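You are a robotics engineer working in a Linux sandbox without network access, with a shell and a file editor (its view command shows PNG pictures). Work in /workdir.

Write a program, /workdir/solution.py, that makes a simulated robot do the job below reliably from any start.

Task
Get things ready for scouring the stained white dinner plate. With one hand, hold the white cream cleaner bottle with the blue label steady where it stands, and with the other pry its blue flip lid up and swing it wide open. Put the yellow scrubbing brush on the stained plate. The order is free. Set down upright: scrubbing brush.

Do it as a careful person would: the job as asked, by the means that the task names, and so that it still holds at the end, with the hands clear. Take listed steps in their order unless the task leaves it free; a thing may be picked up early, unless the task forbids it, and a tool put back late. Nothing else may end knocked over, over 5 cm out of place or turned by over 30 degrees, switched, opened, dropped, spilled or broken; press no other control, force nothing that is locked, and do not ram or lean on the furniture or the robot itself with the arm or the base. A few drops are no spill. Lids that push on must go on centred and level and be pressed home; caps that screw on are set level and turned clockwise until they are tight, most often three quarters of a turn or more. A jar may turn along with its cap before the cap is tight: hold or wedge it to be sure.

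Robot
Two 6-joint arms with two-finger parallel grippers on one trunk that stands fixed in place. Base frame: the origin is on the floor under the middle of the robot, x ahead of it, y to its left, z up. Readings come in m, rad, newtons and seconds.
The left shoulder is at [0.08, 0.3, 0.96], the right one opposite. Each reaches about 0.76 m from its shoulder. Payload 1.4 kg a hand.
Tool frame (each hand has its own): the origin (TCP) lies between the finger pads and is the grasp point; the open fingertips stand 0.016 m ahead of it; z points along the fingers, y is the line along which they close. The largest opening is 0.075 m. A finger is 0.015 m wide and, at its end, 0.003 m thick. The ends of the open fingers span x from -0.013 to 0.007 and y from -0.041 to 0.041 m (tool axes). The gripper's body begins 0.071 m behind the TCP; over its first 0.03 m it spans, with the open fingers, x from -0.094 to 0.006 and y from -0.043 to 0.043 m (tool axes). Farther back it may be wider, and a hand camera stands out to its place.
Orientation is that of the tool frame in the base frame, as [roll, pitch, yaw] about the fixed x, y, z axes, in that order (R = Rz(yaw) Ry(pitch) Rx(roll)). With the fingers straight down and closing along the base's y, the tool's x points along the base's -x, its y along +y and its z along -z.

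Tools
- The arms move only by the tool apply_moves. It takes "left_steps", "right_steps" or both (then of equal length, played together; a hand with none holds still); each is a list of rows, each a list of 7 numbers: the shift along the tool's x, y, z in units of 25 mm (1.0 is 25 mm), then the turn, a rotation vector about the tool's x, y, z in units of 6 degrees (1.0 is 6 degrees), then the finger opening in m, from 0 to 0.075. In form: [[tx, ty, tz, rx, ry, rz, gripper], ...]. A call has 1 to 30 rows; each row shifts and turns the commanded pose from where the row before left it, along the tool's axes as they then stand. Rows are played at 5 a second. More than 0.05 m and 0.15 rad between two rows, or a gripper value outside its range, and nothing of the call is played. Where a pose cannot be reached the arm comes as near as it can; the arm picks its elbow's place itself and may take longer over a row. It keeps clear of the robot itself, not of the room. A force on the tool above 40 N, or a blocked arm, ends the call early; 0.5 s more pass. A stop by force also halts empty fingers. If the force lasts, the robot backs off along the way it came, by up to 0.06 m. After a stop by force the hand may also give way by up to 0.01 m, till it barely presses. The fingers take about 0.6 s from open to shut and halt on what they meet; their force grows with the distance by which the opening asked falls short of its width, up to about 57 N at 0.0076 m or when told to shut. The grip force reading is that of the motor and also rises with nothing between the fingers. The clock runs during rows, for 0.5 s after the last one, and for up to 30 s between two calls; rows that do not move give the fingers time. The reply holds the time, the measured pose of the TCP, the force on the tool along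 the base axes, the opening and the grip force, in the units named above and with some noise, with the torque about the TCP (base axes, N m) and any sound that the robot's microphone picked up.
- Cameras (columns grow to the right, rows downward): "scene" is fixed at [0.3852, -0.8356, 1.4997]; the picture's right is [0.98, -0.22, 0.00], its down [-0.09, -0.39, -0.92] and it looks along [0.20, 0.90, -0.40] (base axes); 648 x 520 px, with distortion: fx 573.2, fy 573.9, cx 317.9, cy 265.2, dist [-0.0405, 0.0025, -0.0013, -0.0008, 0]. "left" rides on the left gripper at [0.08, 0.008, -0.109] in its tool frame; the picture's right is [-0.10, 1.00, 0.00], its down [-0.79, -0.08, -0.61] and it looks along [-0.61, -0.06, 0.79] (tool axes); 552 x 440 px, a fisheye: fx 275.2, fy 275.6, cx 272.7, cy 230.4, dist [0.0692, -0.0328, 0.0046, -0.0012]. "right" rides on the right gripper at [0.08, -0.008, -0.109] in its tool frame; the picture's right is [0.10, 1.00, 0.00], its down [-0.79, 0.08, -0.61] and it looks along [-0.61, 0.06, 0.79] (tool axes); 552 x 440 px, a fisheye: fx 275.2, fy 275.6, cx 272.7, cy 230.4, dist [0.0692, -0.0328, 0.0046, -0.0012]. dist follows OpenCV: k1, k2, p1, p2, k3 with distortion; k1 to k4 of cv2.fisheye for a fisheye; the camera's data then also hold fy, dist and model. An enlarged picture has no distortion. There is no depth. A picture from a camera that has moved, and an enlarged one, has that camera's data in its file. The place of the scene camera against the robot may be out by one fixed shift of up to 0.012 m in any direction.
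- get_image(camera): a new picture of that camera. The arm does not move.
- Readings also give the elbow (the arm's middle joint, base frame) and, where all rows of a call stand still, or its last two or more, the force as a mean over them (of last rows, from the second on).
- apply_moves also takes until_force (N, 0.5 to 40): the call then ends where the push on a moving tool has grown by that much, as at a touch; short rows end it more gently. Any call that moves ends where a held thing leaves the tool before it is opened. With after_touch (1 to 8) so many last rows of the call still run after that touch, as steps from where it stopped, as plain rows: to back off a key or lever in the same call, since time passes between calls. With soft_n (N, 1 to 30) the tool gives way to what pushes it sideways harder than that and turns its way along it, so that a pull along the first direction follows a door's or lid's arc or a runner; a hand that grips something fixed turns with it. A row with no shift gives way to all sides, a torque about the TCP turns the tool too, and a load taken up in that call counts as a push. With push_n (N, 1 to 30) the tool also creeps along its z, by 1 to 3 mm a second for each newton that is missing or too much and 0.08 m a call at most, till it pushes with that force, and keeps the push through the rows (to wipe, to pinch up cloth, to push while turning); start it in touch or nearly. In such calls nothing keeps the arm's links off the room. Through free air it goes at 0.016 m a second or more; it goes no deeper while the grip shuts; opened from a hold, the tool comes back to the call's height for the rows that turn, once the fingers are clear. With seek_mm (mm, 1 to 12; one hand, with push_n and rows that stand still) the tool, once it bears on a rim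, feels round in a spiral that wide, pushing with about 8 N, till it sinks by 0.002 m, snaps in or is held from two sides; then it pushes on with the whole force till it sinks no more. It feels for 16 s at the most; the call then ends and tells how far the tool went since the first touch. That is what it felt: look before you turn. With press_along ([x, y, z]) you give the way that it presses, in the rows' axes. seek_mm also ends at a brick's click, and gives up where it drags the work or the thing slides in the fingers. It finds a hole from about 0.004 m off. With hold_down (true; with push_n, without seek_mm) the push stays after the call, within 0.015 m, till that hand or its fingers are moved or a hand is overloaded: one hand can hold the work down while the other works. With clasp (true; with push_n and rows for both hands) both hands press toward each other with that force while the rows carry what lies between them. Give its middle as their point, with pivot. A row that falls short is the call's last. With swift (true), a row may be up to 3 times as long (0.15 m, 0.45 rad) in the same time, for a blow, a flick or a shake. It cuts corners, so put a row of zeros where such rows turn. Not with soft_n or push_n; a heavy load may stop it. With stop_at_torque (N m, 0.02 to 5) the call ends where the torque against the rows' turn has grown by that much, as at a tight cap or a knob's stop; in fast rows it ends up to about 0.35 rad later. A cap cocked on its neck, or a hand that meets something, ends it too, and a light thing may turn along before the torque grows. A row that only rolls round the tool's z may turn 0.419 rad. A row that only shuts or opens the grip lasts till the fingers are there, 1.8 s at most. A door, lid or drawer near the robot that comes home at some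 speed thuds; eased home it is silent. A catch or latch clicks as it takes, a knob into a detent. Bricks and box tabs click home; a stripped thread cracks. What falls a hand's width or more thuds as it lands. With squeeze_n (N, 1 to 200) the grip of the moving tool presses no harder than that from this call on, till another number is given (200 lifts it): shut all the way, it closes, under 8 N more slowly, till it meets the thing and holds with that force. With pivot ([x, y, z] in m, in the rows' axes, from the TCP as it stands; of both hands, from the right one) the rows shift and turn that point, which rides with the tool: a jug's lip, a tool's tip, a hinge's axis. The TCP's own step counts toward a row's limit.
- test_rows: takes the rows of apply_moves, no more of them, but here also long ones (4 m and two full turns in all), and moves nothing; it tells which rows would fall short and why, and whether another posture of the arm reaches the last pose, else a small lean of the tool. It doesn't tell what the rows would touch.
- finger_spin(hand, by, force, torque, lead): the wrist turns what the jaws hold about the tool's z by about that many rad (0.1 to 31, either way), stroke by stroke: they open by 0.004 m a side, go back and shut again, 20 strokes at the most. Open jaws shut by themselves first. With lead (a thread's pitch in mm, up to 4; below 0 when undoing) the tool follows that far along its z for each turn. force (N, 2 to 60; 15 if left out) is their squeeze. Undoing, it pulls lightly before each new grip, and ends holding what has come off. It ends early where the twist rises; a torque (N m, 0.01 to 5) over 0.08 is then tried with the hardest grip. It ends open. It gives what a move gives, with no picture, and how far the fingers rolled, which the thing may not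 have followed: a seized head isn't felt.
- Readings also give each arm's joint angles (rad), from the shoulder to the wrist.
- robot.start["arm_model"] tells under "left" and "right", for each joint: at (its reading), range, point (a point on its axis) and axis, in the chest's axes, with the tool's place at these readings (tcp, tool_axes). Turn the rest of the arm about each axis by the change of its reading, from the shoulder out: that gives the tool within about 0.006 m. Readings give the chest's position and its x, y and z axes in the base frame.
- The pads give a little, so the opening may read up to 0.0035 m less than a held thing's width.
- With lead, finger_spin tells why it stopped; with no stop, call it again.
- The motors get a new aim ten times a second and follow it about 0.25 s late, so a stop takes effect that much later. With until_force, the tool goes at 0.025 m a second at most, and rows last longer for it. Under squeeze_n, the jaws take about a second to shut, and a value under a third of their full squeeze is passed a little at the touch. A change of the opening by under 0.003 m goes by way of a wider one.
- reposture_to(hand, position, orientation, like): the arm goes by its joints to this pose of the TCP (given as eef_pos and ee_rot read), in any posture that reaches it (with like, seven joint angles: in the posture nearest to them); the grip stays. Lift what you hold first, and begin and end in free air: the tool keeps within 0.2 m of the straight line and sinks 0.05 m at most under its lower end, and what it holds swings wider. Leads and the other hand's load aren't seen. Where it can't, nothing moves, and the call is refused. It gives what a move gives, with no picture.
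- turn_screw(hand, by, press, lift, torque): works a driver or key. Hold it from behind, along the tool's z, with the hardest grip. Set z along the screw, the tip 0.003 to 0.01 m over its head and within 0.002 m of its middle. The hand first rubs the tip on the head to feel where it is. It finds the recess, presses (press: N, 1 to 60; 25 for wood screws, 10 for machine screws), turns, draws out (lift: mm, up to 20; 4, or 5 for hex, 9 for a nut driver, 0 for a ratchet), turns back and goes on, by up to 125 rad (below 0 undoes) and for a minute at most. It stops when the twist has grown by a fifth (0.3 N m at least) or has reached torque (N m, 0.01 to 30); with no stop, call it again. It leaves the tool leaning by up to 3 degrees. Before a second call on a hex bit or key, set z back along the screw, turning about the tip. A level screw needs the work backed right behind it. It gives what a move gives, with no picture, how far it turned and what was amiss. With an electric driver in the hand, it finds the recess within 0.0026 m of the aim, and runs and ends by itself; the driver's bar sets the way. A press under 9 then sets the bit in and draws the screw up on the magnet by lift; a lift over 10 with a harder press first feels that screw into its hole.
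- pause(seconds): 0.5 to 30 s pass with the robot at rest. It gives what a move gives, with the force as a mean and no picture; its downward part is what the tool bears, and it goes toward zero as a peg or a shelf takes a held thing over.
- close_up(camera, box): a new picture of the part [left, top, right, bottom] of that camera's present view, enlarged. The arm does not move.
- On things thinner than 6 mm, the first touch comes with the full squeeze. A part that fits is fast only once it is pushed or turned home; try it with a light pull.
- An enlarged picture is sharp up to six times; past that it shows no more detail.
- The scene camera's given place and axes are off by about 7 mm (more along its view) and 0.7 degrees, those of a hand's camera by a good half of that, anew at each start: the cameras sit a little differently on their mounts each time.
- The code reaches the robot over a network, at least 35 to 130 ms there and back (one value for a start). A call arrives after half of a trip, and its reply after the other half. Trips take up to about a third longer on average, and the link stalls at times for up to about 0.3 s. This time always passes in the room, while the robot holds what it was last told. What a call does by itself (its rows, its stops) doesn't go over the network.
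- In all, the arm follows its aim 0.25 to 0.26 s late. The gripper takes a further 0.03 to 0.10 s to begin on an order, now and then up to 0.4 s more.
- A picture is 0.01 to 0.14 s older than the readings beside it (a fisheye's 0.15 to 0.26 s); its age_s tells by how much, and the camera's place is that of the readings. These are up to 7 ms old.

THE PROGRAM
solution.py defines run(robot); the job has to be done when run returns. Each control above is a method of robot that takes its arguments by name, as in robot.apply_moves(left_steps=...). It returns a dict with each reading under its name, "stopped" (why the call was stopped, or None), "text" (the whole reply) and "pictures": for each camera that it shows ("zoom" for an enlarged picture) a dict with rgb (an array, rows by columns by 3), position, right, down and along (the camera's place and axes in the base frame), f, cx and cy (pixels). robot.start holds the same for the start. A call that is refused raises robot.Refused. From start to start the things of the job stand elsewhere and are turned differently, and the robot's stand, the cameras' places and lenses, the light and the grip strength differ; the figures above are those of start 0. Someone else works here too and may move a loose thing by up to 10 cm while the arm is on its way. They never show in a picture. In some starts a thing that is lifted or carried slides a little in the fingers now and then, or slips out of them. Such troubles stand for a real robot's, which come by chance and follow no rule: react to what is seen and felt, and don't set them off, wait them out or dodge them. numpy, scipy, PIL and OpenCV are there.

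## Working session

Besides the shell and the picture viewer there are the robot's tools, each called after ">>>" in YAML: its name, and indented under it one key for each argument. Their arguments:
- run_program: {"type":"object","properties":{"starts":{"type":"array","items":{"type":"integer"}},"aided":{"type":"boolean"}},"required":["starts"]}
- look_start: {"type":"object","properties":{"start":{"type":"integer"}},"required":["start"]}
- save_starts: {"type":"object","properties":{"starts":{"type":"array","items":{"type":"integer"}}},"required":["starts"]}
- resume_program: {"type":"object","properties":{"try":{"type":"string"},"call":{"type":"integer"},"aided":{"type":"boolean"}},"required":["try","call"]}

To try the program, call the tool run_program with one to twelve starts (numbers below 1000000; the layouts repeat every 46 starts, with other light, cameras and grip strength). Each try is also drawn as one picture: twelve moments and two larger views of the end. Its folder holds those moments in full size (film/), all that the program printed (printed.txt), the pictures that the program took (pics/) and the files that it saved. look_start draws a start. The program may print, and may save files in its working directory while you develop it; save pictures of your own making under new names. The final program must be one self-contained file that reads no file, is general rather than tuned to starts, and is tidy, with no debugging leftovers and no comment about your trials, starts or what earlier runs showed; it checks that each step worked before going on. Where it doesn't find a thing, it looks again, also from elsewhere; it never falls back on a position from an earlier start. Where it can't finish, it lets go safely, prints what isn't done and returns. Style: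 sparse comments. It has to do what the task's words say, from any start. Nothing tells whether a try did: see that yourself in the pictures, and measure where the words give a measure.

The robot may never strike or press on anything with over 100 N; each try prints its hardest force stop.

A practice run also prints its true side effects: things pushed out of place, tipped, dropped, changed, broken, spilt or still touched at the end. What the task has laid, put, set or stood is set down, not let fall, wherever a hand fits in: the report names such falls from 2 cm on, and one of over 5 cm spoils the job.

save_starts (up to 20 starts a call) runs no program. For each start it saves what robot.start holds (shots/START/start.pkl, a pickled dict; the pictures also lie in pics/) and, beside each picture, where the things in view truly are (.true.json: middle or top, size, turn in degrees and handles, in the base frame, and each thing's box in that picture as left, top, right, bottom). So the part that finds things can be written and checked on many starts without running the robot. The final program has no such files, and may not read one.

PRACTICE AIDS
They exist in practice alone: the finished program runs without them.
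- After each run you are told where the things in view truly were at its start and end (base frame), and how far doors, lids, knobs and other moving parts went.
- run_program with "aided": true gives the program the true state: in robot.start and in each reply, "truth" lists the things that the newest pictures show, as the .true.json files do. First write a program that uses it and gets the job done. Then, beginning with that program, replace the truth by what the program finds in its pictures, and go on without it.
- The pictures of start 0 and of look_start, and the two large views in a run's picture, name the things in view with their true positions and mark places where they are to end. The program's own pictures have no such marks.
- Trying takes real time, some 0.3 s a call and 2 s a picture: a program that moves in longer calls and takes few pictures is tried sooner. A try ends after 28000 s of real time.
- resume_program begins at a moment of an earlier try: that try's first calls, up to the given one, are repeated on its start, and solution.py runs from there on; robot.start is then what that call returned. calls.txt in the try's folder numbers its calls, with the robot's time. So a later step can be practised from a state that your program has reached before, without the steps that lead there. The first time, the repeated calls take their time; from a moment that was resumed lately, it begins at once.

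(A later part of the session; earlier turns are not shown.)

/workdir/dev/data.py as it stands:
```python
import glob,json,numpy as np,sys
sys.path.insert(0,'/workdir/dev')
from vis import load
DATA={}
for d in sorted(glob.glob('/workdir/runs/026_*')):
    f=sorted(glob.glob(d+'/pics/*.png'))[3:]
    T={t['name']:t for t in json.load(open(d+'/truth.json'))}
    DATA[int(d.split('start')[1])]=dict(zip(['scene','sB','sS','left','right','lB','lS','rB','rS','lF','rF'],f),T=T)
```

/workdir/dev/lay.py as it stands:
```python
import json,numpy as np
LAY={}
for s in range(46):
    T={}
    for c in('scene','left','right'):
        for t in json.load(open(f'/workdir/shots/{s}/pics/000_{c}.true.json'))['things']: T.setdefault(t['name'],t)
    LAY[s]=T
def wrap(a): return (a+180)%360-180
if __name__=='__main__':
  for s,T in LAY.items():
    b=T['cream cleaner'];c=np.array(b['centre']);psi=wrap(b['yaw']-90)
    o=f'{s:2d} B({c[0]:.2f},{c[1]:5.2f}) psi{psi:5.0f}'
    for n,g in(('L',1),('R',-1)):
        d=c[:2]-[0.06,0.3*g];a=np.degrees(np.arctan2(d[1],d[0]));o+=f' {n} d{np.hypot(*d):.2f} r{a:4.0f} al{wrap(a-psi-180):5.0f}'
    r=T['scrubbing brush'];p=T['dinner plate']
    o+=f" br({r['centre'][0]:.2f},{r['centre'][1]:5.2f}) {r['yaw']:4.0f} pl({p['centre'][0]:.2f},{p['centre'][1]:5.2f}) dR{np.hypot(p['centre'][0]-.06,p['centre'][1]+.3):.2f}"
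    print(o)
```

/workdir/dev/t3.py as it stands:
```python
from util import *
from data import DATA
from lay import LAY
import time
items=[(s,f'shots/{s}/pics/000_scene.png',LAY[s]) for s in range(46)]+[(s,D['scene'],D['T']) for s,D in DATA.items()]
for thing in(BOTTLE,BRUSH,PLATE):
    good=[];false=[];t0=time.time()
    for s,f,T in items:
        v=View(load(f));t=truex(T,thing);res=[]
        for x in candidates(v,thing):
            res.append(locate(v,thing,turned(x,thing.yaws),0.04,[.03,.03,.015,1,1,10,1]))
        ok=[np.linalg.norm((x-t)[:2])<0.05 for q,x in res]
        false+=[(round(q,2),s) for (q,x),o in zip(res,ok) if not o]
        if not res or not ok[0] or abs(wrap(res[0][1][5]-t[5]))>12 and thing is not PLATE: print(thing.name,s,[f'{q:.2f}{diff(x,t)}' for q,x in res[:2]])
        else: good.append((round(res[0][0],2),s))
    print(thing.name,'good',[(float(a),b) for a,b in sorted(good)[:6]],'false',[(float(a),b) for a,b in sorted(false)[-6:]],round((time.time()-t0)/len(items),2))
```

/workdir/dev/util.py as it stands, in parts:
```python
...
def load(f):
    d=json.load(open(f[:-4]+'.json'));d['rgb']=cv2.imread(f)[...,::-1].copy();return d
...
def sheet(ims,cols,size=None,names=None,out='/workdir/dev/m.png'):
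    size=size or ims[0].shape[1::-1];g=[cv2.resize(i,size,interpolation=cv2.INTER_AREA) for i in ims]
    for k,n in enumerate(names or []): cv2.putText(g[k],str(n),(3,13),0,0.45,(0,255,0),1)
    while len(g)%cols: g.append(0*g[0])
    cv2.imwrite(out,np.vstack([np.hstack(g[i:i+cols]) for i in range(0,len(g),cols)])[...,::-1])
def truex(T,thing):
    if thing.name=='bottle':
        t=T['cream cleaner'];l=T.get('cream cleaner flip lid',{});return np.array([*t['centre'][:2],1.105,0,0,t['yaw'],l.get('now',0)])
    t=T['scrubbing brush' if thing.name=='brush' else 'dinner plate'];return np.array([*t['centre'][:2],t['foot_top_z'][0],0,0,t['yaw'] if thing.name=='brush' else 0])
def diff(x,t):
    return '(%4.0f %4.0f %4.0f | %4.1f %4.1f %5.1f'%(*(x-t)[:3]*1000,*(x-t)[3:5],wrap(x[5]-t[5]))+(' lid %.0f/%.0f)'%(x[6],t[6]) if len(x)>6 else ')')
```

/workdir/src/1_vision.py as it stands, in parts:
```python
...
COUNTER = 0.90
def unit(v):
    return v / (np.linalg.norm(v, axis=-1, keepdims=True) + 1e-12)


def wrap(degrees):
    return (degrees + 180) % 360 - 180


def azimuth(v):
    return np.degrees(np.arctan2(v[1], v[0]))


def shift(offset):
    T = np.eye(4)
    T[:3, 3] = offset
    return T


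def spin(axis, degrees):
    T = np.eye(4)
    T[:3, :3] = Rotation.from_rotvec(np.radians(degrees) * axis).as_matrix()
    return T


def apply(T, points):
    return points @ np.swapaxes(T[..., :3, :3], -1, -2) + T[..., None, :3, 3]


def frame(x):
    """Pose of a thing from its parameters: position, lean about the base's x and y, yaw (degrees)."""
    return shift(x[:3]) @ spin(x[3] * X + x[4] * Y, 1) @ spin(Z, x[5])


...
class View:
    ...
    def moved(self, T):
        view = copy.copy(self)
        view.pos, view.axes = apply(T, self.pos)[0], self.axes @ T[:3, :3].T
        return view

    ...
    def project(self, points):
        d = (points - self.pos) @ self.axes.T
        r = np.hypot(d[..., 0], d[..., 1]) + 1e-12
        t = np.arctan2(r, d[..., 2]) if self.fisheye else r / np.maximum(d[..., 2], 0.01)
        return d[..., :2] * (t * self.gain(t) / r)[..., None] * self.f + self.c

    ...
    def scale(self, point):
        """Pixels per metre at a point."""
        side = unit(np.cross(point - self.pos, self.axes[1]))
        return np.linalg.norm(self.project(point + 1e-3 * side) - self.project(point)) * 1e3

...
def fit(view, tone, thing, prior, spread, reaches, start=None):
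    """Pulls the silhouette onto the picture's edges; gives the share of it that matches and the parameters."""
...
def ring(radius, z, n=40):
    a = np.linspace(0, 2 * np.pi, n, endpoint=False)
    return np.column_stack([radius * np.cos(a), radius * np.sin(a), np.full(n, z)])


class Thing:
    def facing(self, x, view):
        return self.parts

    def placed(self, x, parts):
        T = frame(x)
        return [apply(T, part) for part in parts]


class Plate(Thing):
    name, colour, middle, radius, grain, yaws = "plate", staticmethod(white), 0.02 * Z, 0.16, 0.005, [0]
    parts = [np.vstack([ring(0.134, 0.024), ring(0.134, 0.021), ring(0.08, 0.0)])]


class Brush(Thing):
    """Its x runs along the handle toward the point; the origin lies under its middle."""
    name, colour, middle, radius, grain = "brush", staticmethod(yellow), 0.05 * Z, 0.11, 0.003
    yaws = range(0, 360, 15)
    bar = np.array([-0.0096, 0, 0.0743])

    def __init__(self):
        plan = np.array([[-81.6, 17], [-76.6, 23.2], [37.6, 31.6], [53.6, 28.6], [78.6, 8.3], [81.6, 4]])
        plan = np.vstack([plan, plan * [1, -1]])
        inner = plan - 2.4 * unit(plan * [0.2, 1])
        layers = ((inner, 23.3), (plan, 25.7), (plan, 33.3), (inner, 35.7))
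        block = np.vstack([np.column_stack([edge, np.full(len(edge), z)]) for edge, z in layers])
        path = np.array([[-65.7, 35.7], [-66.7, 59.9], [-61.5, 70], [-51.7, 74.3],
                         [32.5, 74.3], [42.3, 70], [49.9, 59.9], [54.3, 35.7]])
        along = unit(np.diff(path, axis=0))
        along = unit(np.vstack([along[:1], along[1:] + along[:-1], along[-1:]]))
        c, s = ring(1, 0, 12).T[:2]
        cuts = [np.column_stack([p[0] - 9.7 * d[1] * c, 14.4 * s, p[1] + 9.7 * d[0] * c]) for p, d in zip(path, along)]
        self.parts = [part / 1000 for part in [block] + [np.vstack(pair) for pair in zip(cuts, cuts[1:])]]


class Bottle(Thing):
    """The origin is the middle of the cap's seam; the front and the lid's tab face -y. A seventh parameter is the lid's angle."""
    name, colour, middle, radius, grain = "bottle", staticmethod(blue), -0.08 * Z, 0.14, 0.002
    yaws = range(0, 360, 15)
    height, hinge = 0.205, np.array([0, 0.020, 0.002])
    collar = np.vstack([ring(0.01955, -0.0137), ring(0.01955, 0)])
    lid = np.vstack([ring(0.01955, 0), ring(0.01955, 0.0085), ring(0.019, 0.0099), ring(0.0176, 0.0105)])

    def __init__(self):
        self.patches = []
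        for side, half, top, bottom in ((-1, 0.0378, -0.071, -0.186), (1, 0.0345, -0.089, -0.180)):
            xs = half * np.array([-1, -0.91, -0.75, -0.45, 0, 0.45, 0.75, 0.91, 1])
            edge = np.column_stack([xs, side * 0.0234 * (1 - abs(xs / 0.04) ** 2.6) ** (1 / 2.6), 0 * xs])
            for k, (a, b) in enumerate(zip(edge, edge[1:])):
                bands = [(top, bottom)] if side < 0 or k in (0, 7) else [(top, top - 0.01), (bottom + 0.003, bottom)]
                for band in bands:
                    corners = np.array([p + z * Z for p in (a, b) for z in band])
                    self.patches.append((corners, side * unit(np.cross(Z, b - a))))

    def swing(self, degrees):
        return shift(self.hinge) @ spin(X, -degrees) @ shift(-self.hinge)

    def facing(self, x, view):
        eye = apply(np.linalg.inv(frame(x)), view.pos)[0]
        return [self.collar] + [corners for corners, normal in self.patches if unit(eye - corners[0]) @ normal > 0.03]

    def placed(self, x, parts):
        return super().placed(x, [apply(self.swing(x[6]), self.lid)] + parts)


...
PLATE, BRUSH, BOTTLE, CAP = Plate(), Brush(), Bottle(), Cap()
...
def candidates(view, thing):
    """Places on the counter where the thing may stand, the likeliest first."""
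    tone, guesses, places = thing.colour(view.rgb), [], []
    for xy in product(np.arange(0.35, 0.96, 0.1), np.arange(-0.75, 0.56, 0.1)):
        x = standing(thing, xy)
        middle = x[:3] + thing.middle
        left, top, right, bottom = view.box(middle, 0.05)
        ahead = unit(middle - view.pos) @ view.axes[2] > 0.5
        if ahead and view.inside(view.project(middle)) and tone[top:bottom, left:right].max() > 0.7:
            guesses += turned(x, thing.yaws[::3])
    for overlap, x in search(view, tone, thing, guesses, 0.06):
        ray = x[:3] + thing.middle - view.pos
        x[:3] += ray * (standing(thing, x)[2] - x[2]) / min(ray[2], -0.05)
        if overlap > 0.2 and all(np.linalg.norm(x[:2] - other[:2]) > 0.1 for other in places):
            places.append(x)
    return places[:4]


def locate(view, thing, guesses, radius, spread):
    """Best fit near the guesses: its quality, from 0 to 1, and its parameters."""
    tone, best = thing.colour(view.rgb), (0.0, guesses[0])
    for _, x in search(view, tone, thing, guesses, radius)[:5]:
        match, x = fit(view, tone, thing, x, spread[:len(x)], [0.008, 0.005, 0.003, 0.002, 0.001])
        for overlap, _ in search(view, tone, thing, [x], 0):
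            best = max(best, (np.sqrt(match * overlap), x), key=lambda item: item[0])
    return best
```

View /workdir/dev/m.png

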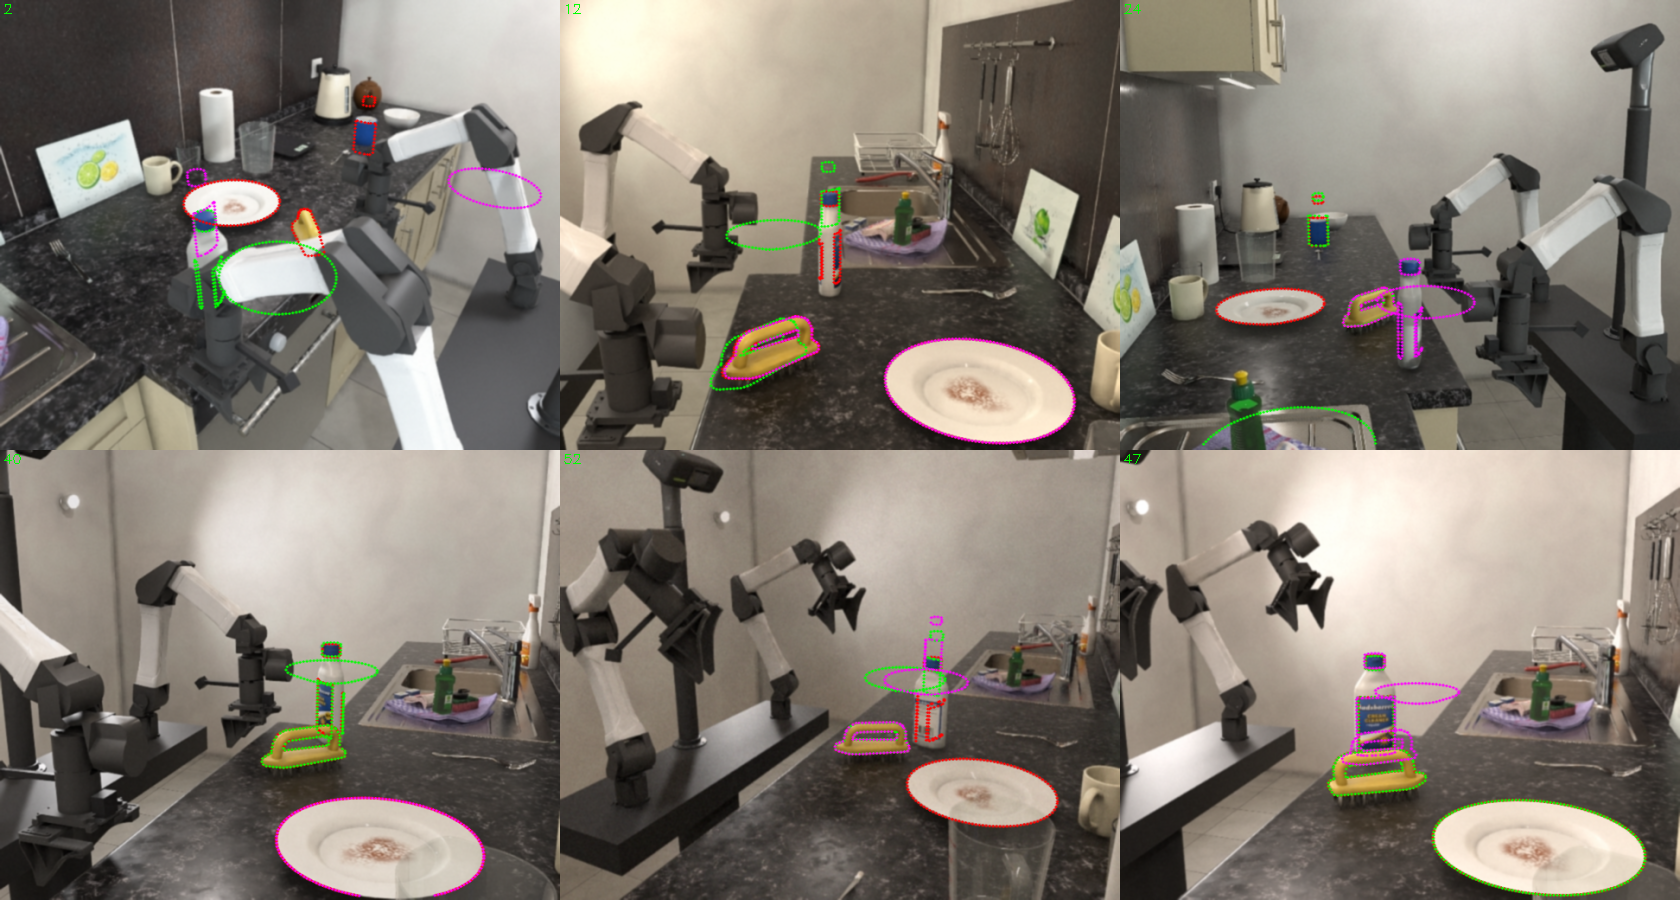

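```bash
cd /workdir; python - <<'EOF'
s=open('src/1_vision.py').read()
s=s.replace('''        if overlap > 0.2 and all(np.linalg.norm(x[:2] - other[:2]) > 0.1 for other in places):
            places.append(x)
    return places[:4]''','''        fresh = all(np.linalg.norm(x[:2] - other[:2]) > 0.1 for other in places)
        if overlap > 0.15 and fresh and np.linalg.norm(x[:2]) < thing.farthest:
            places.append(x)
    return places[:3]''')
s=s.replace('''        match, x = fit(view, tone, thing, x, spread[:len(x)], [0.008, 0.005, 0.003, 0.002, 0.001])''','''        prior = np.r_[guesses[0][:5], x[5:]]
        match, x = fit(view, tone, thing, prior, spread[:len(x)], [0.008, 0.006, 0.004, 0.003, 0.002, 0.001], x)''')
s=s.replace('''class Thing:
''','''class Thing:
    farthest = 1.0

''').replace('''    height, hinge = 0.205,''','''    farthest, height, hinge = 0.85, 0.205,''')
open('src/1_vision.py','w').write(s)
EOF
sed -i 's/\[.03,.03,.015,1,1,10,1\]/[.1,.1,.012,1,1,10,1]/' dev/t3.py; python dev/t3.py
cat > dev/t5.py <<'EOF'
from util import *
from data import DATA
from scipy.spatial.transform import Rotation as Rot
ims=[];names=[]
for s,D in DATA.items():
    L=pickle.load(open(f'runs/026_start{s}/log.pkl','rb'));r=[x[2] for x in L if 'left_eef_pos' in x[2]][-1]
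    for h,k in(('left','lF'),('right','rF')):
        v=View(load(D[k]));T=np.eye(4);T[:3,:3]=Rot.from_euler('xyz',r[h+'_ee_rot']).as_matrix();T[:3,3]=r[h+'_eef_pos']
        vt=v.moved(np.linalg.inv(T))
        if s<49: print(h,vt.pos.round(4),r[h+'_opening'])
        for g in(-1,1):
            u=vt.project(np.array([0.0,0.039*g,0.016])).astype(int);im=np.pad(v.rgb,((60,60),(60,60),(0,0)))[u[1]:u[1]+120,u[0]:u[0]+120].astype(np.uint8).copy()
            for P in([0.007,0.0375*g,0.016],[-0.005,0.0375*g,0.016],[0.007,0.0405*g,0.016],[0.007,0.0375*g,0.0]):
                w=vt.project(np.array(P))-u+60;cv2.circle(im,(int(w[0]),int(w[1])),1,(255,0,0),-1)
            ims.append(im);names.append(f'{s}{h[0]}')
sheet(ims,12,(130,130),names)
EOF
python dev/t5.py
```

```text
bottle 2 ['0.36(   7  -10   -1 |  0.1  0.1  48.7 lid -0/-0)', '0.27( 211 -200   -2 |  0.1  0.0 -162.8 lid 0/-0)']
bottle 40 ['0.45(   1   68   -7 | -0.4  0.1  -0.8 lid -0/-0)', '0.45(   2   61   -5 | -0.5  0.1  -1.0 lid -0/-0)']
bottle 41 ['0.35(  25  -11  -10 |  0.2 -0.1  69.5 lid -0/-0)', '0.19( -96 -539    3 | -0.0  0.0 -59.8 lid 0/-0)']
bottle 47 ['0.61( -21   97   -1 |  0.5  0.1   0.4 lid 0/-0)', '0.59( -21   99   -1 |  0.6 -0.5  -9.5 lid 0/-0)']
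bottle 52 ['0.31(   3   -4  -13 | -0.3 -0.5  76.9 lid -0/-0)', '0.26(-135  609   11 | -0.1 -0.1 163.9 lid 0/-0)']
bottle good [(0.39, 11), (0.4, 25), (0.43, 10), (0.48, 28), (0.49, 44), (0.5, 12)] false [(0.45, 40), (0.45, 40), (0.55, 19), (0.58, 47), (0.59, 47), (0.61, 47)] 1.4
brush good [(0.56, 5), (0.57, 38), (0.59, 2), (0.66, 51), (0.76, 0), (0.76, 23)] false [(0.42, 47), (0.46, 13), (0.47, 0), (0.47, 51), (0.48, 20), (0.49, 2)] 0.95
plate good [(0.77, 88), (0.79, 10), (0.81, 73), (0.82, 41), (0.85, 26), (0.89, 2)] false [(0.46, 41), (0.49, 1), (0.49, 2), (0.49, 32), (0.52, 24), (0.55, 30)] 0.28
left [ 0.0797  0.0068 -0.1102] 0.075
right [ 0.0801 -0.0087 -0.1098] 0.075
left [ 0.0806  0.0085 -0.1081] 0.0749
right [ 0.0805 -0.0079 -0.1084] 0.0749
```

View /workdir/dev/m.png

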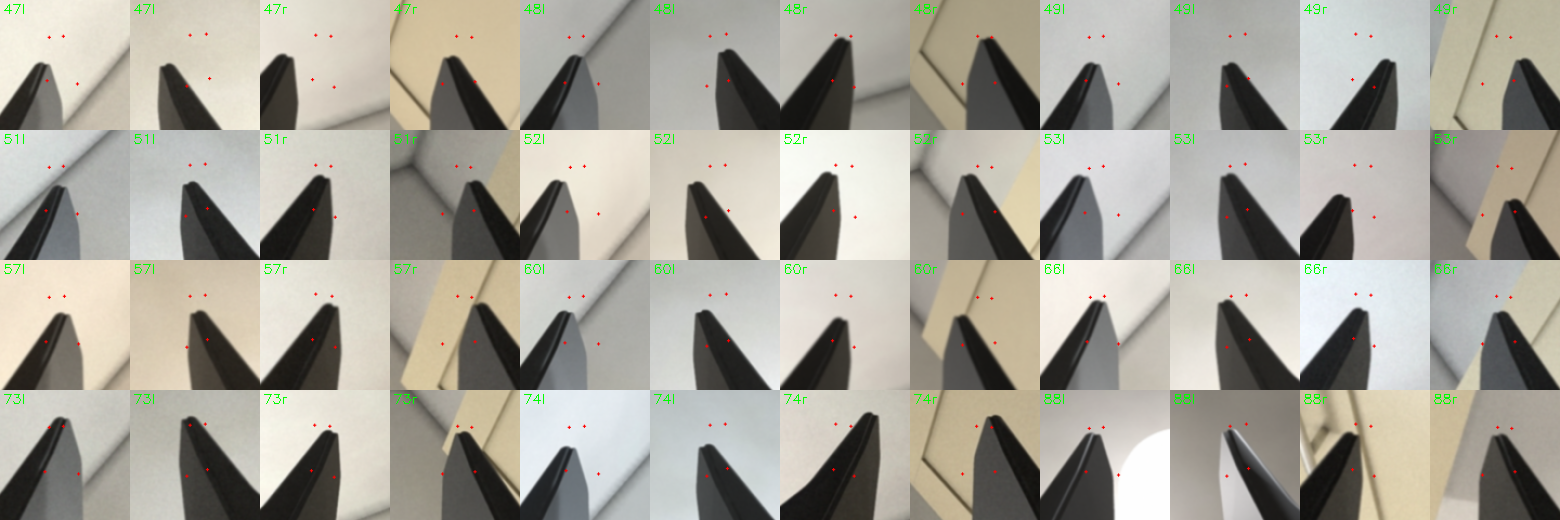

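```bash
cd /workdir; cat >> src/1_vision.py <<'EOF'


FINGERTIPS = np.array([[0.003, -0.0392, 0.016], [0.003, 0.0392, 0.016]])


def mount_error(view):
    """The shift of a hand's camera that puts the open fingertips where they are seen; all in the tool frame."""
    grey, across, known = view.rgb.mean(2), [], []
    for tip in FINGERTIPS:
        r = int(0.014 * view.scale(tip))
        left, top = np.maximum(view.project(tip).astype(int) - r, 0)
        patch = grey[top:top + 2 * r, left:left + 2 * r]
        _, labels = cv2.connectedComponents((patch < 0.55 * np.percentile(patch[:r // 2], 25)).astype(np.uint8))
        v, u = np.nonzero(labels == np.bincount(labels[-1], minlength=2)[1:].argmax() + 1)
        if len(v) < 100 or v.min() == 0:
            return None
        ray = view.ray(np.array([left + u[v < v.min() + r / 12].mean(), top + v.min()]))
        across.append(np.eye(3) - np.outer(ray, ray))
        known.append(across[-1] @ (tip - view.pos))
    error, residual = np.linalg.lstsq(np.vstack(across), np.hstack(known), rcond=None)[:2]
    return error if residual[0] < 0.002 ** 2 and np.linalg.norm(error) < 0.015 else None
EOF
cat > dev/t5.py <<'EOF'
from util import *
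from data import DATA
from scipy.spatial.transform import Rotation as Rot
E={'left':[],'right':[]}
for s,D in DATA.items():
    L=pickle.load(open(f'runs/026_start{s}/log.pkl','rb'));r=[x[2] for x in L if 'left_eef_pos' in x[2]][-1]
    for h,k in(('left','lF'),('right','rF')):
        v=View(load(D[k]));T=np.eye(4);T[:3,:3]=Rot.from_euler('xyz',r[h+'_ee_rot']).as_matrix();T[:3,3]=r[h+'_eef_pos']
        e=mount_error(v.moved(np.linalg.inv(T)));E[h].append(e*1000)
for h in E: print(h,np.round(E[h],1).tolist(),np.mean(E[h],0).round(1),np.std(E[h],0).round(1))
EOF
python dev/t5.py
```

```text
left [[3.1, 5.5, -1.8], [-3.0, -0.7, 4.7], [0.9, 1.8, 2.1], [0.5, 0.9, -0.7], [-1.6, 4.5, 0.9], [-4.2, 2.4, 3.2], [-0.5, -0.2, 0.5], [-1.4, 2.9, 0.8], [-0.8, 1.5, -4.1], [-2.9, 0.5, -5.5], [-0.8, 2.3, 1.9], [-2.3, 1.5, -0.9]] [-1.1  1.9  0.1] [1.9 1.7 2.8]
right [[-5.1, 5.1, 9.8], [-4.3, -0.1, 1.2], [0.1, -4.7, 1.4], [-4.6, -0.6, 5.5], [-2.3, 3.1, 0.4], [-4.7, 1.3, 12.5], [-4.8, -1.9, 3.7], [3.7, 2.2, -4.4], [-1.8, 0.6, 1.9], [-1.6, -0.7, -2.1], [-3.0, -3.8, -7.3], [-4.0, 1.8, 2.9]] [-2.7  0.2  2.1] [2.5 2.7 5.3]
```

```bash
cd /workdir; python - <<'EOF'
s=open('src/1_vision.py').read()
s=s.replace("[[0.003, -0.0392, 0.016], [0.003, 0.0392, 0.016]]","[[0.0045, -0.0392, 0.015], [0.0045, 0.0392, 0.015]]").replace("np.linalg.norm(error) < 0.015","np.linalg.norm(error) < 0.025")
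s=s.replace("from scipy.spatial.transform","from scipy.spatial.distance import cdist\nfrom scipy.spatial.transform")
s=s.replace('''def shift(offset):
    T = np.eye(4)
    T[:3, 3] = offset
    return T


def spin(axis, degrees):
    T = np.eye(4)
    T[:3, :3] = Rotation.from_rotvec(np.radians(degrees) * axis).as_matrix()
    return T
''','''def shift(offset):
    T = np.tile(np.eye(4), np.shape(offset)[:-1] + (1, 1))
    T[..., :3, 3] = offset
    return T


def spin(axis, degrees):
    T = np.tile(np.eye(4), np.shape(degrees) + (1, 1))
    turns = np.multiply.outer(np.radians(np.ravel(degrees)), axis)
    T[..., :3, :3] = Rotation.from_rotvec(turns).as_matrix().reshape(np.shape(degrees) + (3, 3))
    return T


def along(axis, lengths):
    return shift(np.multiply.outer(lengths, axis))
''')
s=s.replace('''        along = unit(np.diff(path, axis=0))
        along = unit(np.vstack([along[:1], along[1:] + along[:-1], along[-1:]]))''','''        way = unit(np.diff(path, axis=0))
        way = unit(np.vstack([way[:1], way[1:] + way[:-1], way[-1:]]))''').replace("zip(path, along)","zip(path, way)")
s=s.replace('''    parts = [np.vstack([ring(0.134, 0.024), ring(0.134, 0.021), ring(0.08, 0.0)])]
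''','''    parts = [np.vstack([ring(0.134, 0.024), ring(0.134, 0.021), ring(0.08, 0.0)])]
    balls = np.array([[*p, 0.014] for p in np.vstack([ring(0.122, 0.012, 36), ring(0.095, 0.006, 24)])])
''')
s=s.replace('''    bar = np.array([-0.0096, 0, 0.0743])
''','''    bar = np.array([-0.0096, 0, 0.0743])
    balls = np.array([[x, 0, z, r] for x in np.linspace(-0.055, 0.05, 5) for z, r in ((0.025, 0.032), (0.066, 0.019))])
''')
s=s.replace('''    lid = np.vstack([ring(0.01955, 0), ring''','''    balls = np.array([[x, 0, z, 0.025] for x in (-0.017, 0.017) for z in np.linspace(-0.185, -0.06, 6)]
                     + [[0, 0, -0.035, 0.027], [0, 0, -0.003, 0.023]])
    lid = np.vstack([ring(0.01955, 0), ring''')
s=s.replace('''        return [apply(T, part) for part in parts]
''','''        return [apply(T, part) for part in parts]

    def solid(self, x):
        return carried(frame(x), self.balls)
''')
s=s.replace('''def frame(x):''','''def carried(T, balls):
    centres = apply(T, balls[:, :3])
    return np.concatenate([centres, np.broadcast_to(balls[:, 3:], centres.shape[:-1] + (1,))], -1)


def frame(x):''')
open('src/1_vision.py','w').write(s)
EOF
cat > src/2_plan.py <<'EOF'


# ---------------------------------------------------------------- arms and plans

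UPPER, FORE, WRIST, BEND = 0.264, 0.2521, 0.074, 13.8
TCP = np.array([0.0435, 0, 0.1666])
LOWEST, HIGHEST = np.array([-147, -88, 0, -88, -88, -118]), np.array([147, 118, 175, 88, 88, 118])
OPEN = 0.075


def tool(heading, tilt):
    """Fingers toward the heading, tilted down, closing level."""
    return spin(Z, heading) @ spin(Y, 90 + np.asarray(tilt))


def trunk(side):
    return np.array([0.06, 0.3 * side, 0.96])


def posture(side, T):
    """Joint angles (degrees) for tool poses, and how much (m) the arm has in hand there."""
    x, y, z = (T[..., :3, k] for k in range(3))
    w = apply(T, -TCP)[..., 0, :] - trunk(side)
    out = unit(w * [1, 1, 0])
    pitch = (np.arctan2((z * out).sum(-1), z[..., 2]) + 1) % (2 * np.pi) - 1
    r, h = (w * out).sum(-1) - 0.02 - WRIST * np.sin(pitch), w[..., 2] - WRIST * np.cos(pitch)
    elbow = np.arccos(np.clip((r * r + h * h - UPPER ** 2 - FORE ** 2) / (2 * UPPER * FORE), -1, 1))
    lean = np.arctan2(r, h) - np.arctan2(FORE * np.sin(elbow), UPPER + FORE * np.cos(elbow))
    axis = out * np.cos(pitch)[..., None] - Z * np.sin(pitch)[..., None]
    swivel = np.arcsin(np.clip((z * np.cross(Z, out)).sum(-1), -1, 1))
    roll = np.arctan2(-(y * axis).sum(-1), (x * axis).sum(-1))
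    q = np.stack([np.arctan2(w[..., 1], w[..., 0]), lean, elbow, pitch - lean - elbow, swivel, roll], -1)
    q = np.degrees(q) + [0, 0, BEND, -BEND, 0, 0]
    return q, np.minimum(UPPER + FORE - np.hypot(r, h), 0.002 * np.minimum(q - LOWEST, HIGHEST - q).min(-1))


def links(side, q):
    """Frames of the forearm, the wrist and the tool."""
    q = np.moveaxis(q, -1, 0)
    shoulder = shift(trunk(side)) @ spin(Z, q[0]) @ shift(0.02 * X) @ spin(Y, q[1])
    forearm = shoulder @ shift(UPPER * Z) @ spin(Y, q[2] - BEND)
    wrist = forearm @ shift(FORE * Z) @ spin(Y, q[3] + BEND) @ shift(WRIST * Z)
    return forearm, wrist, wrist @ spin(X, -q[4]) @ spin(Z, q[5]) @ shift(TCP)


FOREARM = np.array([[0, 0, z, 0.045] for z in np.linspace(0, FORE, 5)])
MOTORS = np.array([[0, 0, 0, 0.038], [-0.07, 0, 0, 0.04]])
PALM = np.array([[x, y, -0.086, 0.019] for x in (-0.077, -0.044, -0.011) for y in (-0.03, 0, 0.03)]
                + [[-0.0435, 0, -0.125, 0.033], [0.08, 0, -0.109, 0.022], [0.05, 0, -0.115, 0.012], [0.02, 0, -0.115, 0.014]])
FINGER = [(0.009, 0.006, 1), (-0.012, 0.008, 2), (-0.036, 0.012, 3), (-0.06, 0.015, 4)]


def limbs(side, q, opening=None):
    """Balls that fill an arm; without an opening, the fingers are left out."""
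    fingers = [[0.005 - r - 0.8 * (0.009 - z) * k / max(n - 1, 1), s * (opening / 2 + r), z, r]
               for z, r, n in FINGER for k in range(n) for s in (-1, 1) if opening is not None]
    shapes = FOREARM, MOTORS, np.vstack([PALM] + fingers)
    return np.concatenate([carried(T, balls) for T, balls in zip(links(side, q), shapes)], -2)


def gap(balls, others):
    flat = balls.reshape(-1, 4)
    nearest = (cdist(flat[:, :3], others[:, :3]) - others[:, 3]).min(1) - flat[:, 3]
    return nearest.reshape(balls.shape[:-1]).min(-1)


def unease(room, wanted):
    """No cost with the wanted room to spare, 1 with a third of it, and steeply more below."""
    return (np.maximum(1 - room / wanted, 0) * 1.5) ** 2 + 2000 * np.maximum(0.004 - room, 0)


def strain(side, T, opening, obstacles, target=None):
    """Cost of tool poses. The fingers alone may touch the target."""
    q, slack = posture(side, T)
    cost, near = unease(slack, 0.03), slack > -0.01
    cost = np.where(near, cost, cost + 100)
    if near.any():
        body = limbs(side, q[near], opening)
        cost[near] += unease((body[..., 2] - body[..., 3]).min(-1) - COUNTER, 0.025)
        cost[near] += unease(gap(body, obstacles), 0.035)
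        if target is not None:
            cost[near] += unease(gap(body[:, :len(FOREARM) + len(MOTORS) + len(PALM)], target), 0.015)
    return cost


def grid(*values):
    return np.array(list(product(*values)), float).T


def route(side, start, goal, opening, obstacles):
    """Tool poses along the cheapest of many two-leg paths of the joints."""
    a, b = posture(side, np.stack([start, goal]))[0]
    detours = np.random.default_rng(0).normal(size=(150, 6)) * [15, 20, 20, 20, 10, 0] * np.c_[np.linspace(0, 1.5, 150)]
    via, t = ((a + b) / 2 + detours)[:, None], np.c_[np.linspace(0, 1, 11)[1:]]
    q = np.concatenate([a + (via - a) * t, via + (b - via) * t], 1)
    body, poses = limbs(side, q, opening), links(side, q)[2]
    cost = unease(gap(body, obstacles), 0.08) + unease((body[..., 2] - body[..., 3]).min(-1) - COUNTER, 0.05)
    cost += unease(0.002 * np.minimum(q - LOWEST - [0, 0, BEND, 0, 0, 0], HIGHEST - q).min(-1), 0.02)
    cost += unease(poses[..., 0, 3] - 0.15, 0.05) + unease(1.45 - body[..., 2].max(-1), 0.05)
    return poses[np.argmin(cost.mean(1) + 0.003 * np.linalg.norm(detours, axis=1))]


def backed(T, distance, rise=0.0):
    return shift(rise * Z) @ T @ shift(-distance * Z)


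def plan_brush(brush, plate, obstacles):
    """Gives (cost, side, grip in the brush's frame, the brush's pose on the plate)."""
    heading, tilt, offset = grid((0, 180), (16, 20, 25, 30, 37, 45, 55, 70), (0, 0.015, 0.03))
    grips = shift(BRUSH.bar - 0.003 * Z) @ spin(Z, heading) @ along(-X, offset) @ tool(0, tilt)
    swing, short = grid(range(-40, 41, 10), (0, 0.01, 0.02, 0.03, 0.04))
    plans = []
    for side in (1, -1):
        picks = frame(brush) @ grips
        cost = strain(side, picks, 0.06, obstacles, BRUSH.solid(brush)) + 20 * offset + abs(tilt - 37) / 60
        cost += 0.5 * strain(side, backed(picks, 0.07, 0.03), 0.06, obstacles)
        spots = shift([*plate[:2], COUNTER + 0.011]) @ spin(Z, azimuth(plate[:3] - trunk(side))) @ along(-X, short)
        for k in np.flatnonzero(cost < 20):
            goals = spots @ spin(Z, swing - heading[k])
            total = cost[k] + (short / 0.025) ** 2 + abs(swing) / 100
            for rise in (0, 0.04):
                total += 0.5 * strain(side, backed(goals @ grips[k], 0, rise), 0.03, obstacles)
            plans.append((total.min(), side, grips[k], goals[total.argmin()]))
    return min(plans, key=lambda plan: plan[0], default=(np.inf,))


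def pinches(angle, heading, tilt, height=0.0025):
    """Tool poses, in the bottle's frame, that take the lid by its sides; a shut one just above the seam."""
    if angle < 15:
        return BOTTLE.swing(angle) @ shift(height * Z) @ tool(heading, tilt) @ shift([-0.0055, 0, -0.004])
    return shift(apply(BOTTLE.swing(angle), 0.005 * Z)[0] + 0.002 * Z) @ tool(heading, tilt) @ shift(-0.002 * Z)


def plan_stroke(side, bottle, obstacles):
    """Gives (cost, heading and tilt in the bottle's frame, the degrees to swing)."""
    facing, skew, tilt = grid((90, -90), range(-40, 41, 8), range(-30, 61, 6))
    start, plans = pinches(bottle[6], facing + skew, tilt), []
    cost = (skew / 25) ** 2 + strain(side, frame(bottle) @ start, 0.06, obstacles, BOTTLE.solid(bottle))
    worst = 0
    for turn in (12, 24, 36):
        ends = frame(bottle) @ BOTTLE.swing(turn) @ start
        worst = np.maximum(worst, strain(side, ends, 0.04, obstacles, BOTTLE.solid(bottle)))
        middle = tilt + np.sign(facing) * turn / 2
        total = cost + worst + ((middle - 10) / 40) ** 2 + (36 / turn - 1) * (2 if bottle[6] < 15 else 1)
        k = total.argmin()
        plans.append((total[k], facing[k] + skew[k], tilt[k], turn))
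    return min(plans)


def plan_hold(bottle, obstacles):
    """Gives (cost, side, grip in the bottle's frame, the slide that brings it within the other hand's reach)."""
    end, skew, tilt, height, depth = grid((0, 180), range(-21, 22, 7), (4, 12, 22, 34), (-0.11, -0.09), (0.002, 0.016))
    grips = along(Z, height) @ tool(end + skew, tilt) @ along(-Z, depth)
    plans = []
    for distance in np.arange(0, 0.13, 0.02):
        for side in (1, -1):
            slide = distance * unit((trunk(-side) - bottle[:3]) * [1, 1, 0])
            holds = frame(bottle) @ grips
            cost = (skew / 12) ** 2 + 30 * depth * (1 + abs(skew) / 4) + abs(tilt - 12) / 40 + 100 * distance
            cost += strain(side, holds, 0.06, obstacles, BOTTLE.solid(bottle))
            cost += 0.5 * strain(side, backed(holds, 0.07, 0.02), OPEN, obstacles)
            cost += strain(side, shift(slide) @ holds, 0.05, obstacles) * (distance > 0)
            options = [np.argmin(np.where(end + skew == heading, cost, np.inf)) for heading in set(end + skew)]
            for k in (k for k in options if cost[k] < 30):
                holder = limbs(side, posture(side, shift(slide) @ holds[k])[0], 0.046)
                strokes = [plan_stroke(-side, np.r_[bottle[:3] + slide, bottle[3:6], angle], np.vstack([obstacles, holder]))[0]
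                           for angle in (0, 60, 112)]
                plans.append((cost[k] + strokes[0] + 0.5 * sum(strokes[1:]), side, grips[k], slide))
        if plans and min(plan[0] for plan in plans) < 16 + 100 * distance:
            break
    return min(plans, key=lambda plan: plan[0], default=(np.inf,))
EOF
cat > dev/t6.py <<'EOF'
from util import *
from lay import LAY
import time
def ht(G): return round(azimuth(G[:3,2])),round(np.degrees(np.arcsin(-G[2,2])))
for s,T in LAY.items():
    t0=time.time();b,r,p=(truex(T,k) for k in(BOTTLE,BRUSH,PLATE));o=f'{s:2d}'
    P=plan_brush(r,p,np.vstack([BOTTLE.solid(b),PLATE.solid(p)]))
    o+=f' br {P[0]:.1f}'
    if len(P)>1: o+=f' {"RL"[P[1]>0]} t{ht(P[2])[1]} off{abs(P[2][0,3]+.0096)*1000:.0f} sh{np.linalg.norm(P[3][:2,3]-p[:2])*1000:.0f}'
    obs=np.vstack([PLATE.solid(p),BRUSH.solid(np.r_[p[:2],0.91,0,0,0])])
    H=plan_hold(b,obs);o=o.ljust(32)+f'| hold {H[0]:.1f}'
    if len(H)>1:
        side=H[1];h,t=ht(H[2]);o+=f' {"RL"[side>0]} d{wrap(2*h)/2:.0f} t{t} z{H[2][2,3]*1000:.0f} sl{np.linalg.norm(H[3])*100:.0f} |'
        b[:3]+=H[3];hol=limbs(side,posture(side,frame(b)@H[2])[0],0.046)
        for a in(0,60,112):
            b[6]=a;c,h,t,d=plan_stroke(-side,b,np.vstack([obs,hol]));o+=f' {c:.1f} {"BF"[int(h>0)]}{abs(h)-90:.0f} t{t:.0f} +{d};'
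    print(o,f'{time.time()-t0:.1f}s')
EOF
python dev/t6.py
```

```text
 0 br 6.5 R t16 off30 sh10      | hold 32.4 L d-14 t12 z-90 sl12 | 8.1 F8 t30 +12; 4.9 F16 t24 +12; 14.5 F32 t36 +12; 1.6s
 1 br 13.6 R t16 off30 sh40     | hold 3.8 L d-7 t4 z-90 sl0 | 1.6 B-24 t42 +36; 1.0 B-24 t18 +36; 2.0 B-24 t12 +24; 1.3s
 2 br 187.2 R t16 off0 sh40     | hold 17.0 L d0 t12 z-90 sl12 | 3.3 B-8 t0 +24; 1.6 B0 t6 +24; 0.3 B0 t18 +36; 3.1s
 3 br 7.4 R t16 off30 sh20      | hold 3.6 L d-7 t4 z-90 sl0 | 1.4 B-16 t42 +36; 0.9 B-24 t24 +36; 2.0 B-24 t12 +24; 1.3s
 4 br 6.7 R t16 off30 sh10      | hold 4.7 L d-7 t4 z-90 sl0 | 1.9 B-24 t12 +36; 1.7 B-24 t6 +24; 2.3 B-32 t12 +36; 0.7s
 5 br inf                       | hold 19.5 L d0 t4 z-90 sl12 | 5.9 B0 t0 +12; 2.0 B0 t6 +24; 0.4 B0 t18 +36; 4.7s
 6 br inf                       | hold inf 0.0s
 7 br 301.0 L t16 off30 sh40    | hold 24.5 L d-21 t4 z-90 sl8 | 5.0 F40 t12 +36; 5.7 F40 t18 +24; 9.7 F40 t36 +12; 2.7s
 8 br 4.3 R t37 off0 sh30       | hold 23.8 L d-21 t12 z-90 sl6 | 6.2 F40 t24 +24; 6.5 F40 t30 +12; 8.3 F40 t30 +12; 2.1s
 9 br 2.8 R t37 off15 sh10      | hold 76.6 L d-21 t12 z-90 sl10 | 39.1 F16 t36 +12; 16.7 F8 t24 +12; 29.3 F16 t30 +12; 1.5s
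10 br inf                       | hold 7.6 L d-7 t4 z-90 sl0 | 3.4 B-40 t12 +36; 3.2 B-40 t6 +24; 3.7 B-40 t6 +24; 0.8s
11 br inf                       | hold 18.9 L d0 t4 z-90 sl12 | 5.8 B0 t-6 +12; 1.3 B0 t12 +36; 0.1 B0 t18 +36; 5.0s
12 br inf                       | hold 371.1 R d0 t4 z-89 sl12 | 206.6 B16 t12 +36; 169.2 B16 t30 +36; 132.7 B40 t42 +36; 2.4s
13 br 21.5 R t16 off30 sh40     | hold 40.1 L d-21 t12 z-90 sl12 | 11.0 F16 t42 +12; 5.9 F16 t30 +12; 19.6 F16 t30 +12; 1.3s
14 br 13.8 R t16 off15 sh40     | hold inf 0.0s
15 br 8.5 R t16 off30 sh20      | hold 13.7 L d0 t4 z-89 sl6 | 5.5 B-24 t-6 +24; 1.4 B0 t18 +36; 0.1 B-8 t24 +36; 1.8s
16 br inf                       | hold 22.3 R d0 t4 z-90 sl10 | 3.3 B8 t24 +36; 3.0 B8 t30 +36; 13.8 B24 t42 +36; 2.1s
17 br 387.0 L t16 off30 sh40    | hold 14.2 L d-21 t4 z-90 sl0 | 3.9 F40 t6 +36; 4.7 F40 t18 +36; 8.6 F40 t36 +24; 0.8s
18 br 116.1 L t16 off30 sh40    | hold 21.1 R d-21 t4 z-90 sl6 | 7.4 B-40 t48 +36; 3.4 B-8 t54 +36; 4.5 B-24 t54 +36; 2.7s
19 br inf                       | hold 18.2 L d-21 t4 z-90 sl0 | 4.6 B-40 t36 +24; 5.0 B-40 t30 +24; 14.9 B-40 t6 +12; 3.6s
20 br inf                       | hold 858.2 R d14 t4 z-90 sl12 | 447.9 B40 t-12 +12; 424.3 B24 t-6 +12; 365.4 B24 t-6 +12; 0.6s
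21 br inf                       | hold inf 0.0s
22 br inf                       | hold 6.1 L d-14 t12 z-90 sl0 | 2.3 B-16 t6 +24; 1.6 B-16 t6 +24; 2.0 B-16 t6 +24; 1.1s
23 br 9.7 R t16 off15 sh40      | hold 1554.4 L d0 t4 z-89 sl12 | 754.1 F40 t-12 +12; 783.3 F40 t-12 +12; 789.6 F40 t-12 +12; 0.9s
24 br 24.4 R t16 off30 sh40     | hold 17.8 L d0 t4 z-90 sl6 | 8.8 B-24 t-6 +12; 3.9 B0 t0 +12; 1.3 B-8 t12 +36; 2.7s
25 br inf                       | hold 430.8 R d0 t4 z-89 sl12 | 224.1 B-8 t12 +12; 192.7 B0 t24 +36; 162.6 B16 t42 +36; 1.7s
26 br 236.4 R t16 off0 sh40     | hold 11.7 L d-14 t4 z-90 sl4 | 3.5 B-16 t0 +24; 2.4 B-8 t6 +24; 2.1 B-16 t0 +24; 1.3s
27 br inf                       | hold 557.1 L d0 t4 z-90 sl12 | 176.8 F0 t-24 +12; 335.1 F24 t-18 +12; 399.9 F16 t-18 +12; 0.6s
28 br 26.6 R t16 off30 sh40     | hold 31.4 L d-14 t4 z-90 sl12 | 5.1 B40 t24 +36; 4.6 F8 t12 +12; 19.0 B40 t18 +12; 1.0s
29 br 9.3 R t30 off15 sh0       | hold 24.8 L d-21 t4 z-90 sl0 | 3.7 F40 t6 +36; 5.0 F40 t18 +24; 29.8 F40 t24 +24; 4.9s
30 br 6.6 R t16 off30 sh10      | hold 32.8 L d-21 t4 z-90 sl0 | 5.8 F32 t6 +24; 6.9 F-16 t60 +24; 39.7 F-16 t60 +24; 6.8s
31 br 6.6 R t16 off30 sh10      | hold 11.1 L d-7 t4 z-90 sl4 | 3.2 B-24 t6 +24; 3.0 B-24 t6 +24; 3.3 B-24 t6 +24; 2.2s
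32 br 7.2 R t16 off30 sh20      | hold 259.9 R d14 t4 z-90 sl12 | 120.1 B32 t30 +36; 114.5 B40 t36 +36; 137.3 B32 t36 +36; 1.3s
33 br 8.4 R t16 off30 sh30      | hold 28.7 L d-21 t4 z-90 sl12 | 4.2 F40 t6 +36; 5.2 F40 t18 +24; 12.4 F40 t36 +12; 2.8s
34 br inf                       | hold 25.6 L d-21 t4 z-90 sl0 | 3.9 F40 t6 +36; 5.1 F40 t18 +24; 30.8 F40 t24 +24; 3.5s
35 br 8.1 R t16 off30 sh20      | hold 24.6 L d-21 t4 z-90 sl0 | 6.1 B-40 t24 +24; 6.6 B-40 t18 +12; 23.0 B-40 t6 +12; 6.3s
36 br 19.1 R t16 off30 sh40     | hold 16.2 L d7 t12 z-90 sl12 | 2.6 B0 t12 +36; 0.8 B0 t12 +36; 0.1 B0 t18 +36; 3.6s
37 br inf                       | hold 2.8 L d-14 t4 z-90 sl0 | 0.7 B-8 t36 +36; 0.1 B-8 t24 +36; 0.3 B-8 t30 +36; 0.9s
38 br inf                       | hold 48.2 L d-21 t4 z-90 sl12 | 7.3 F-16 t42 +24; 8.4 F-16 t60 +12; 41.9 F-16 t60 +12; 2.4s
39 br inf                       | hold 1.0 L d0 t12 z-90 sl0 | 0.6 B0 t6 +36; 0.0 B0 t24 +36; 0.0 B0 t30 +36; 1.1s
40 br 246.2 L t16 off30 sh40    | hold 162.2 L d-7 t12 z-90 sl12 | 24.2 F40 t30 +12; 101.8 F40 t24 +12; 147.7 F-32 t-12 +12; 1.0s
41 br inf                       | hold 10.9 L d-14 t4 z-90 sl4 | 3.1 B-16 t0 +24; 2.1 B-16 t6 +24; 1.6 B-8 t6 +24; 1.1s
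42 br 3.1 R t37 off30 sh10      | hold 23.7 L d-21 t4 z-90 sl0 | 3.9 F40 t6 +36; 5.0 F40 t24 +24; 26.0 F40 t30 +24; 2.9s
43 br 7.1 R t16 off30 sh20      | hold 10.6 L d-7 t4 z-90 sl0 | 4.3 B-40 t6 +24; 4.9 B-40 t6 +24; 6.1 B-40 t0 +12; 0.3s
44 br 9.8 R t16 off30 sh40      | hold 233.1 L d0 t4 z-90 sl12 | 95.8 F40 t6 +12; 106.6 B40 t12 +12; 140.3 F40 t0 +12; 0.7s
45 br inf                       | hold inf 0.0s
```

```bash
cd /workdir; cat > dev/t7.py <<'EOF'
from util import *
from lay import LAY
np.set_printoptions(precision=3,suppress=True,linewidth=200)
T=LAY[32];b,r,p=(truex(T,k) for k in(BOTTLE,BRUSH,PLATE))
for end in(0,180):
    H=frame(b)@along(Z,-0.105)@tool(end,12)@along(-Z,0.016);q,sl=posture(1,H);print(q,sl,abs(links(1,q)[2]-H).max())
    body=limbs(1,q,0.046);print('counter',(body[:,2]-body[:,3]).min(),'bottle',[round(float(gap(body[k:k+1],BOTTLE.solid(b))),3) for k in range(20)])
hol=body
for th,t in((0,22),(35,-13)):
    O=frame(b)@BOTTLE.swing(th)@pinches(0,-90,22);q,sl=posture(-1,O);ob=limbs(-1,q,0.06);print(q,sl,gap(ob,hol),gap(ob[:20],BOTTLE.solid(b)))
    d=cdist(ob[:,:3],hol[:,:3])-ob[:,3:]-hol[:,3];print(np.unravel_index(d.argmin(),d.shape))
EOF
python dev/t7.py
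```

```text
[ -36.466   79.14    13.8    164.494   17.139 -176.242] -0.20897346044806986 0.16504925409703552
counter 0.8863634649984805 bottle [0.141, 0.082, 0.028, -0.011, -0.021, -0.0, -0.007, 0.057, 0.07, 0.089, 0.05, 0.064, 0.083, 0.043, 0.058, 0.079, 0.022, 0.027, 0.037, 0.038]
[-19.575   8.587 124.172 -28.309 -33.571   8.11 ] 0.10165637514659963 1.478706046498246e-12
counter 0.9257371532934895 bottle [0.39, 0.33, 0.27, 0.21, 0.152, 0.094, 0.099, 0.046, 0.04, 0.046, 0.038, 0.032, 0.038, 0.043, 0.037, 0.043, 0.057, 0.075, 0.085, 0.077]
[39.583 16.208 80.506 15.325 -3.322  1.344] 0.0849513370575043 0.025212238459329513 0.052560268597555956
(np.int64(27), np.int64(7))
[ 39.982  11.153 117.875 -52.058  -3.879  -0.897] 0.0718833541740677 0.020085382106566293 0.051727253416999346
(np.int64(27), np.int64(38))
```

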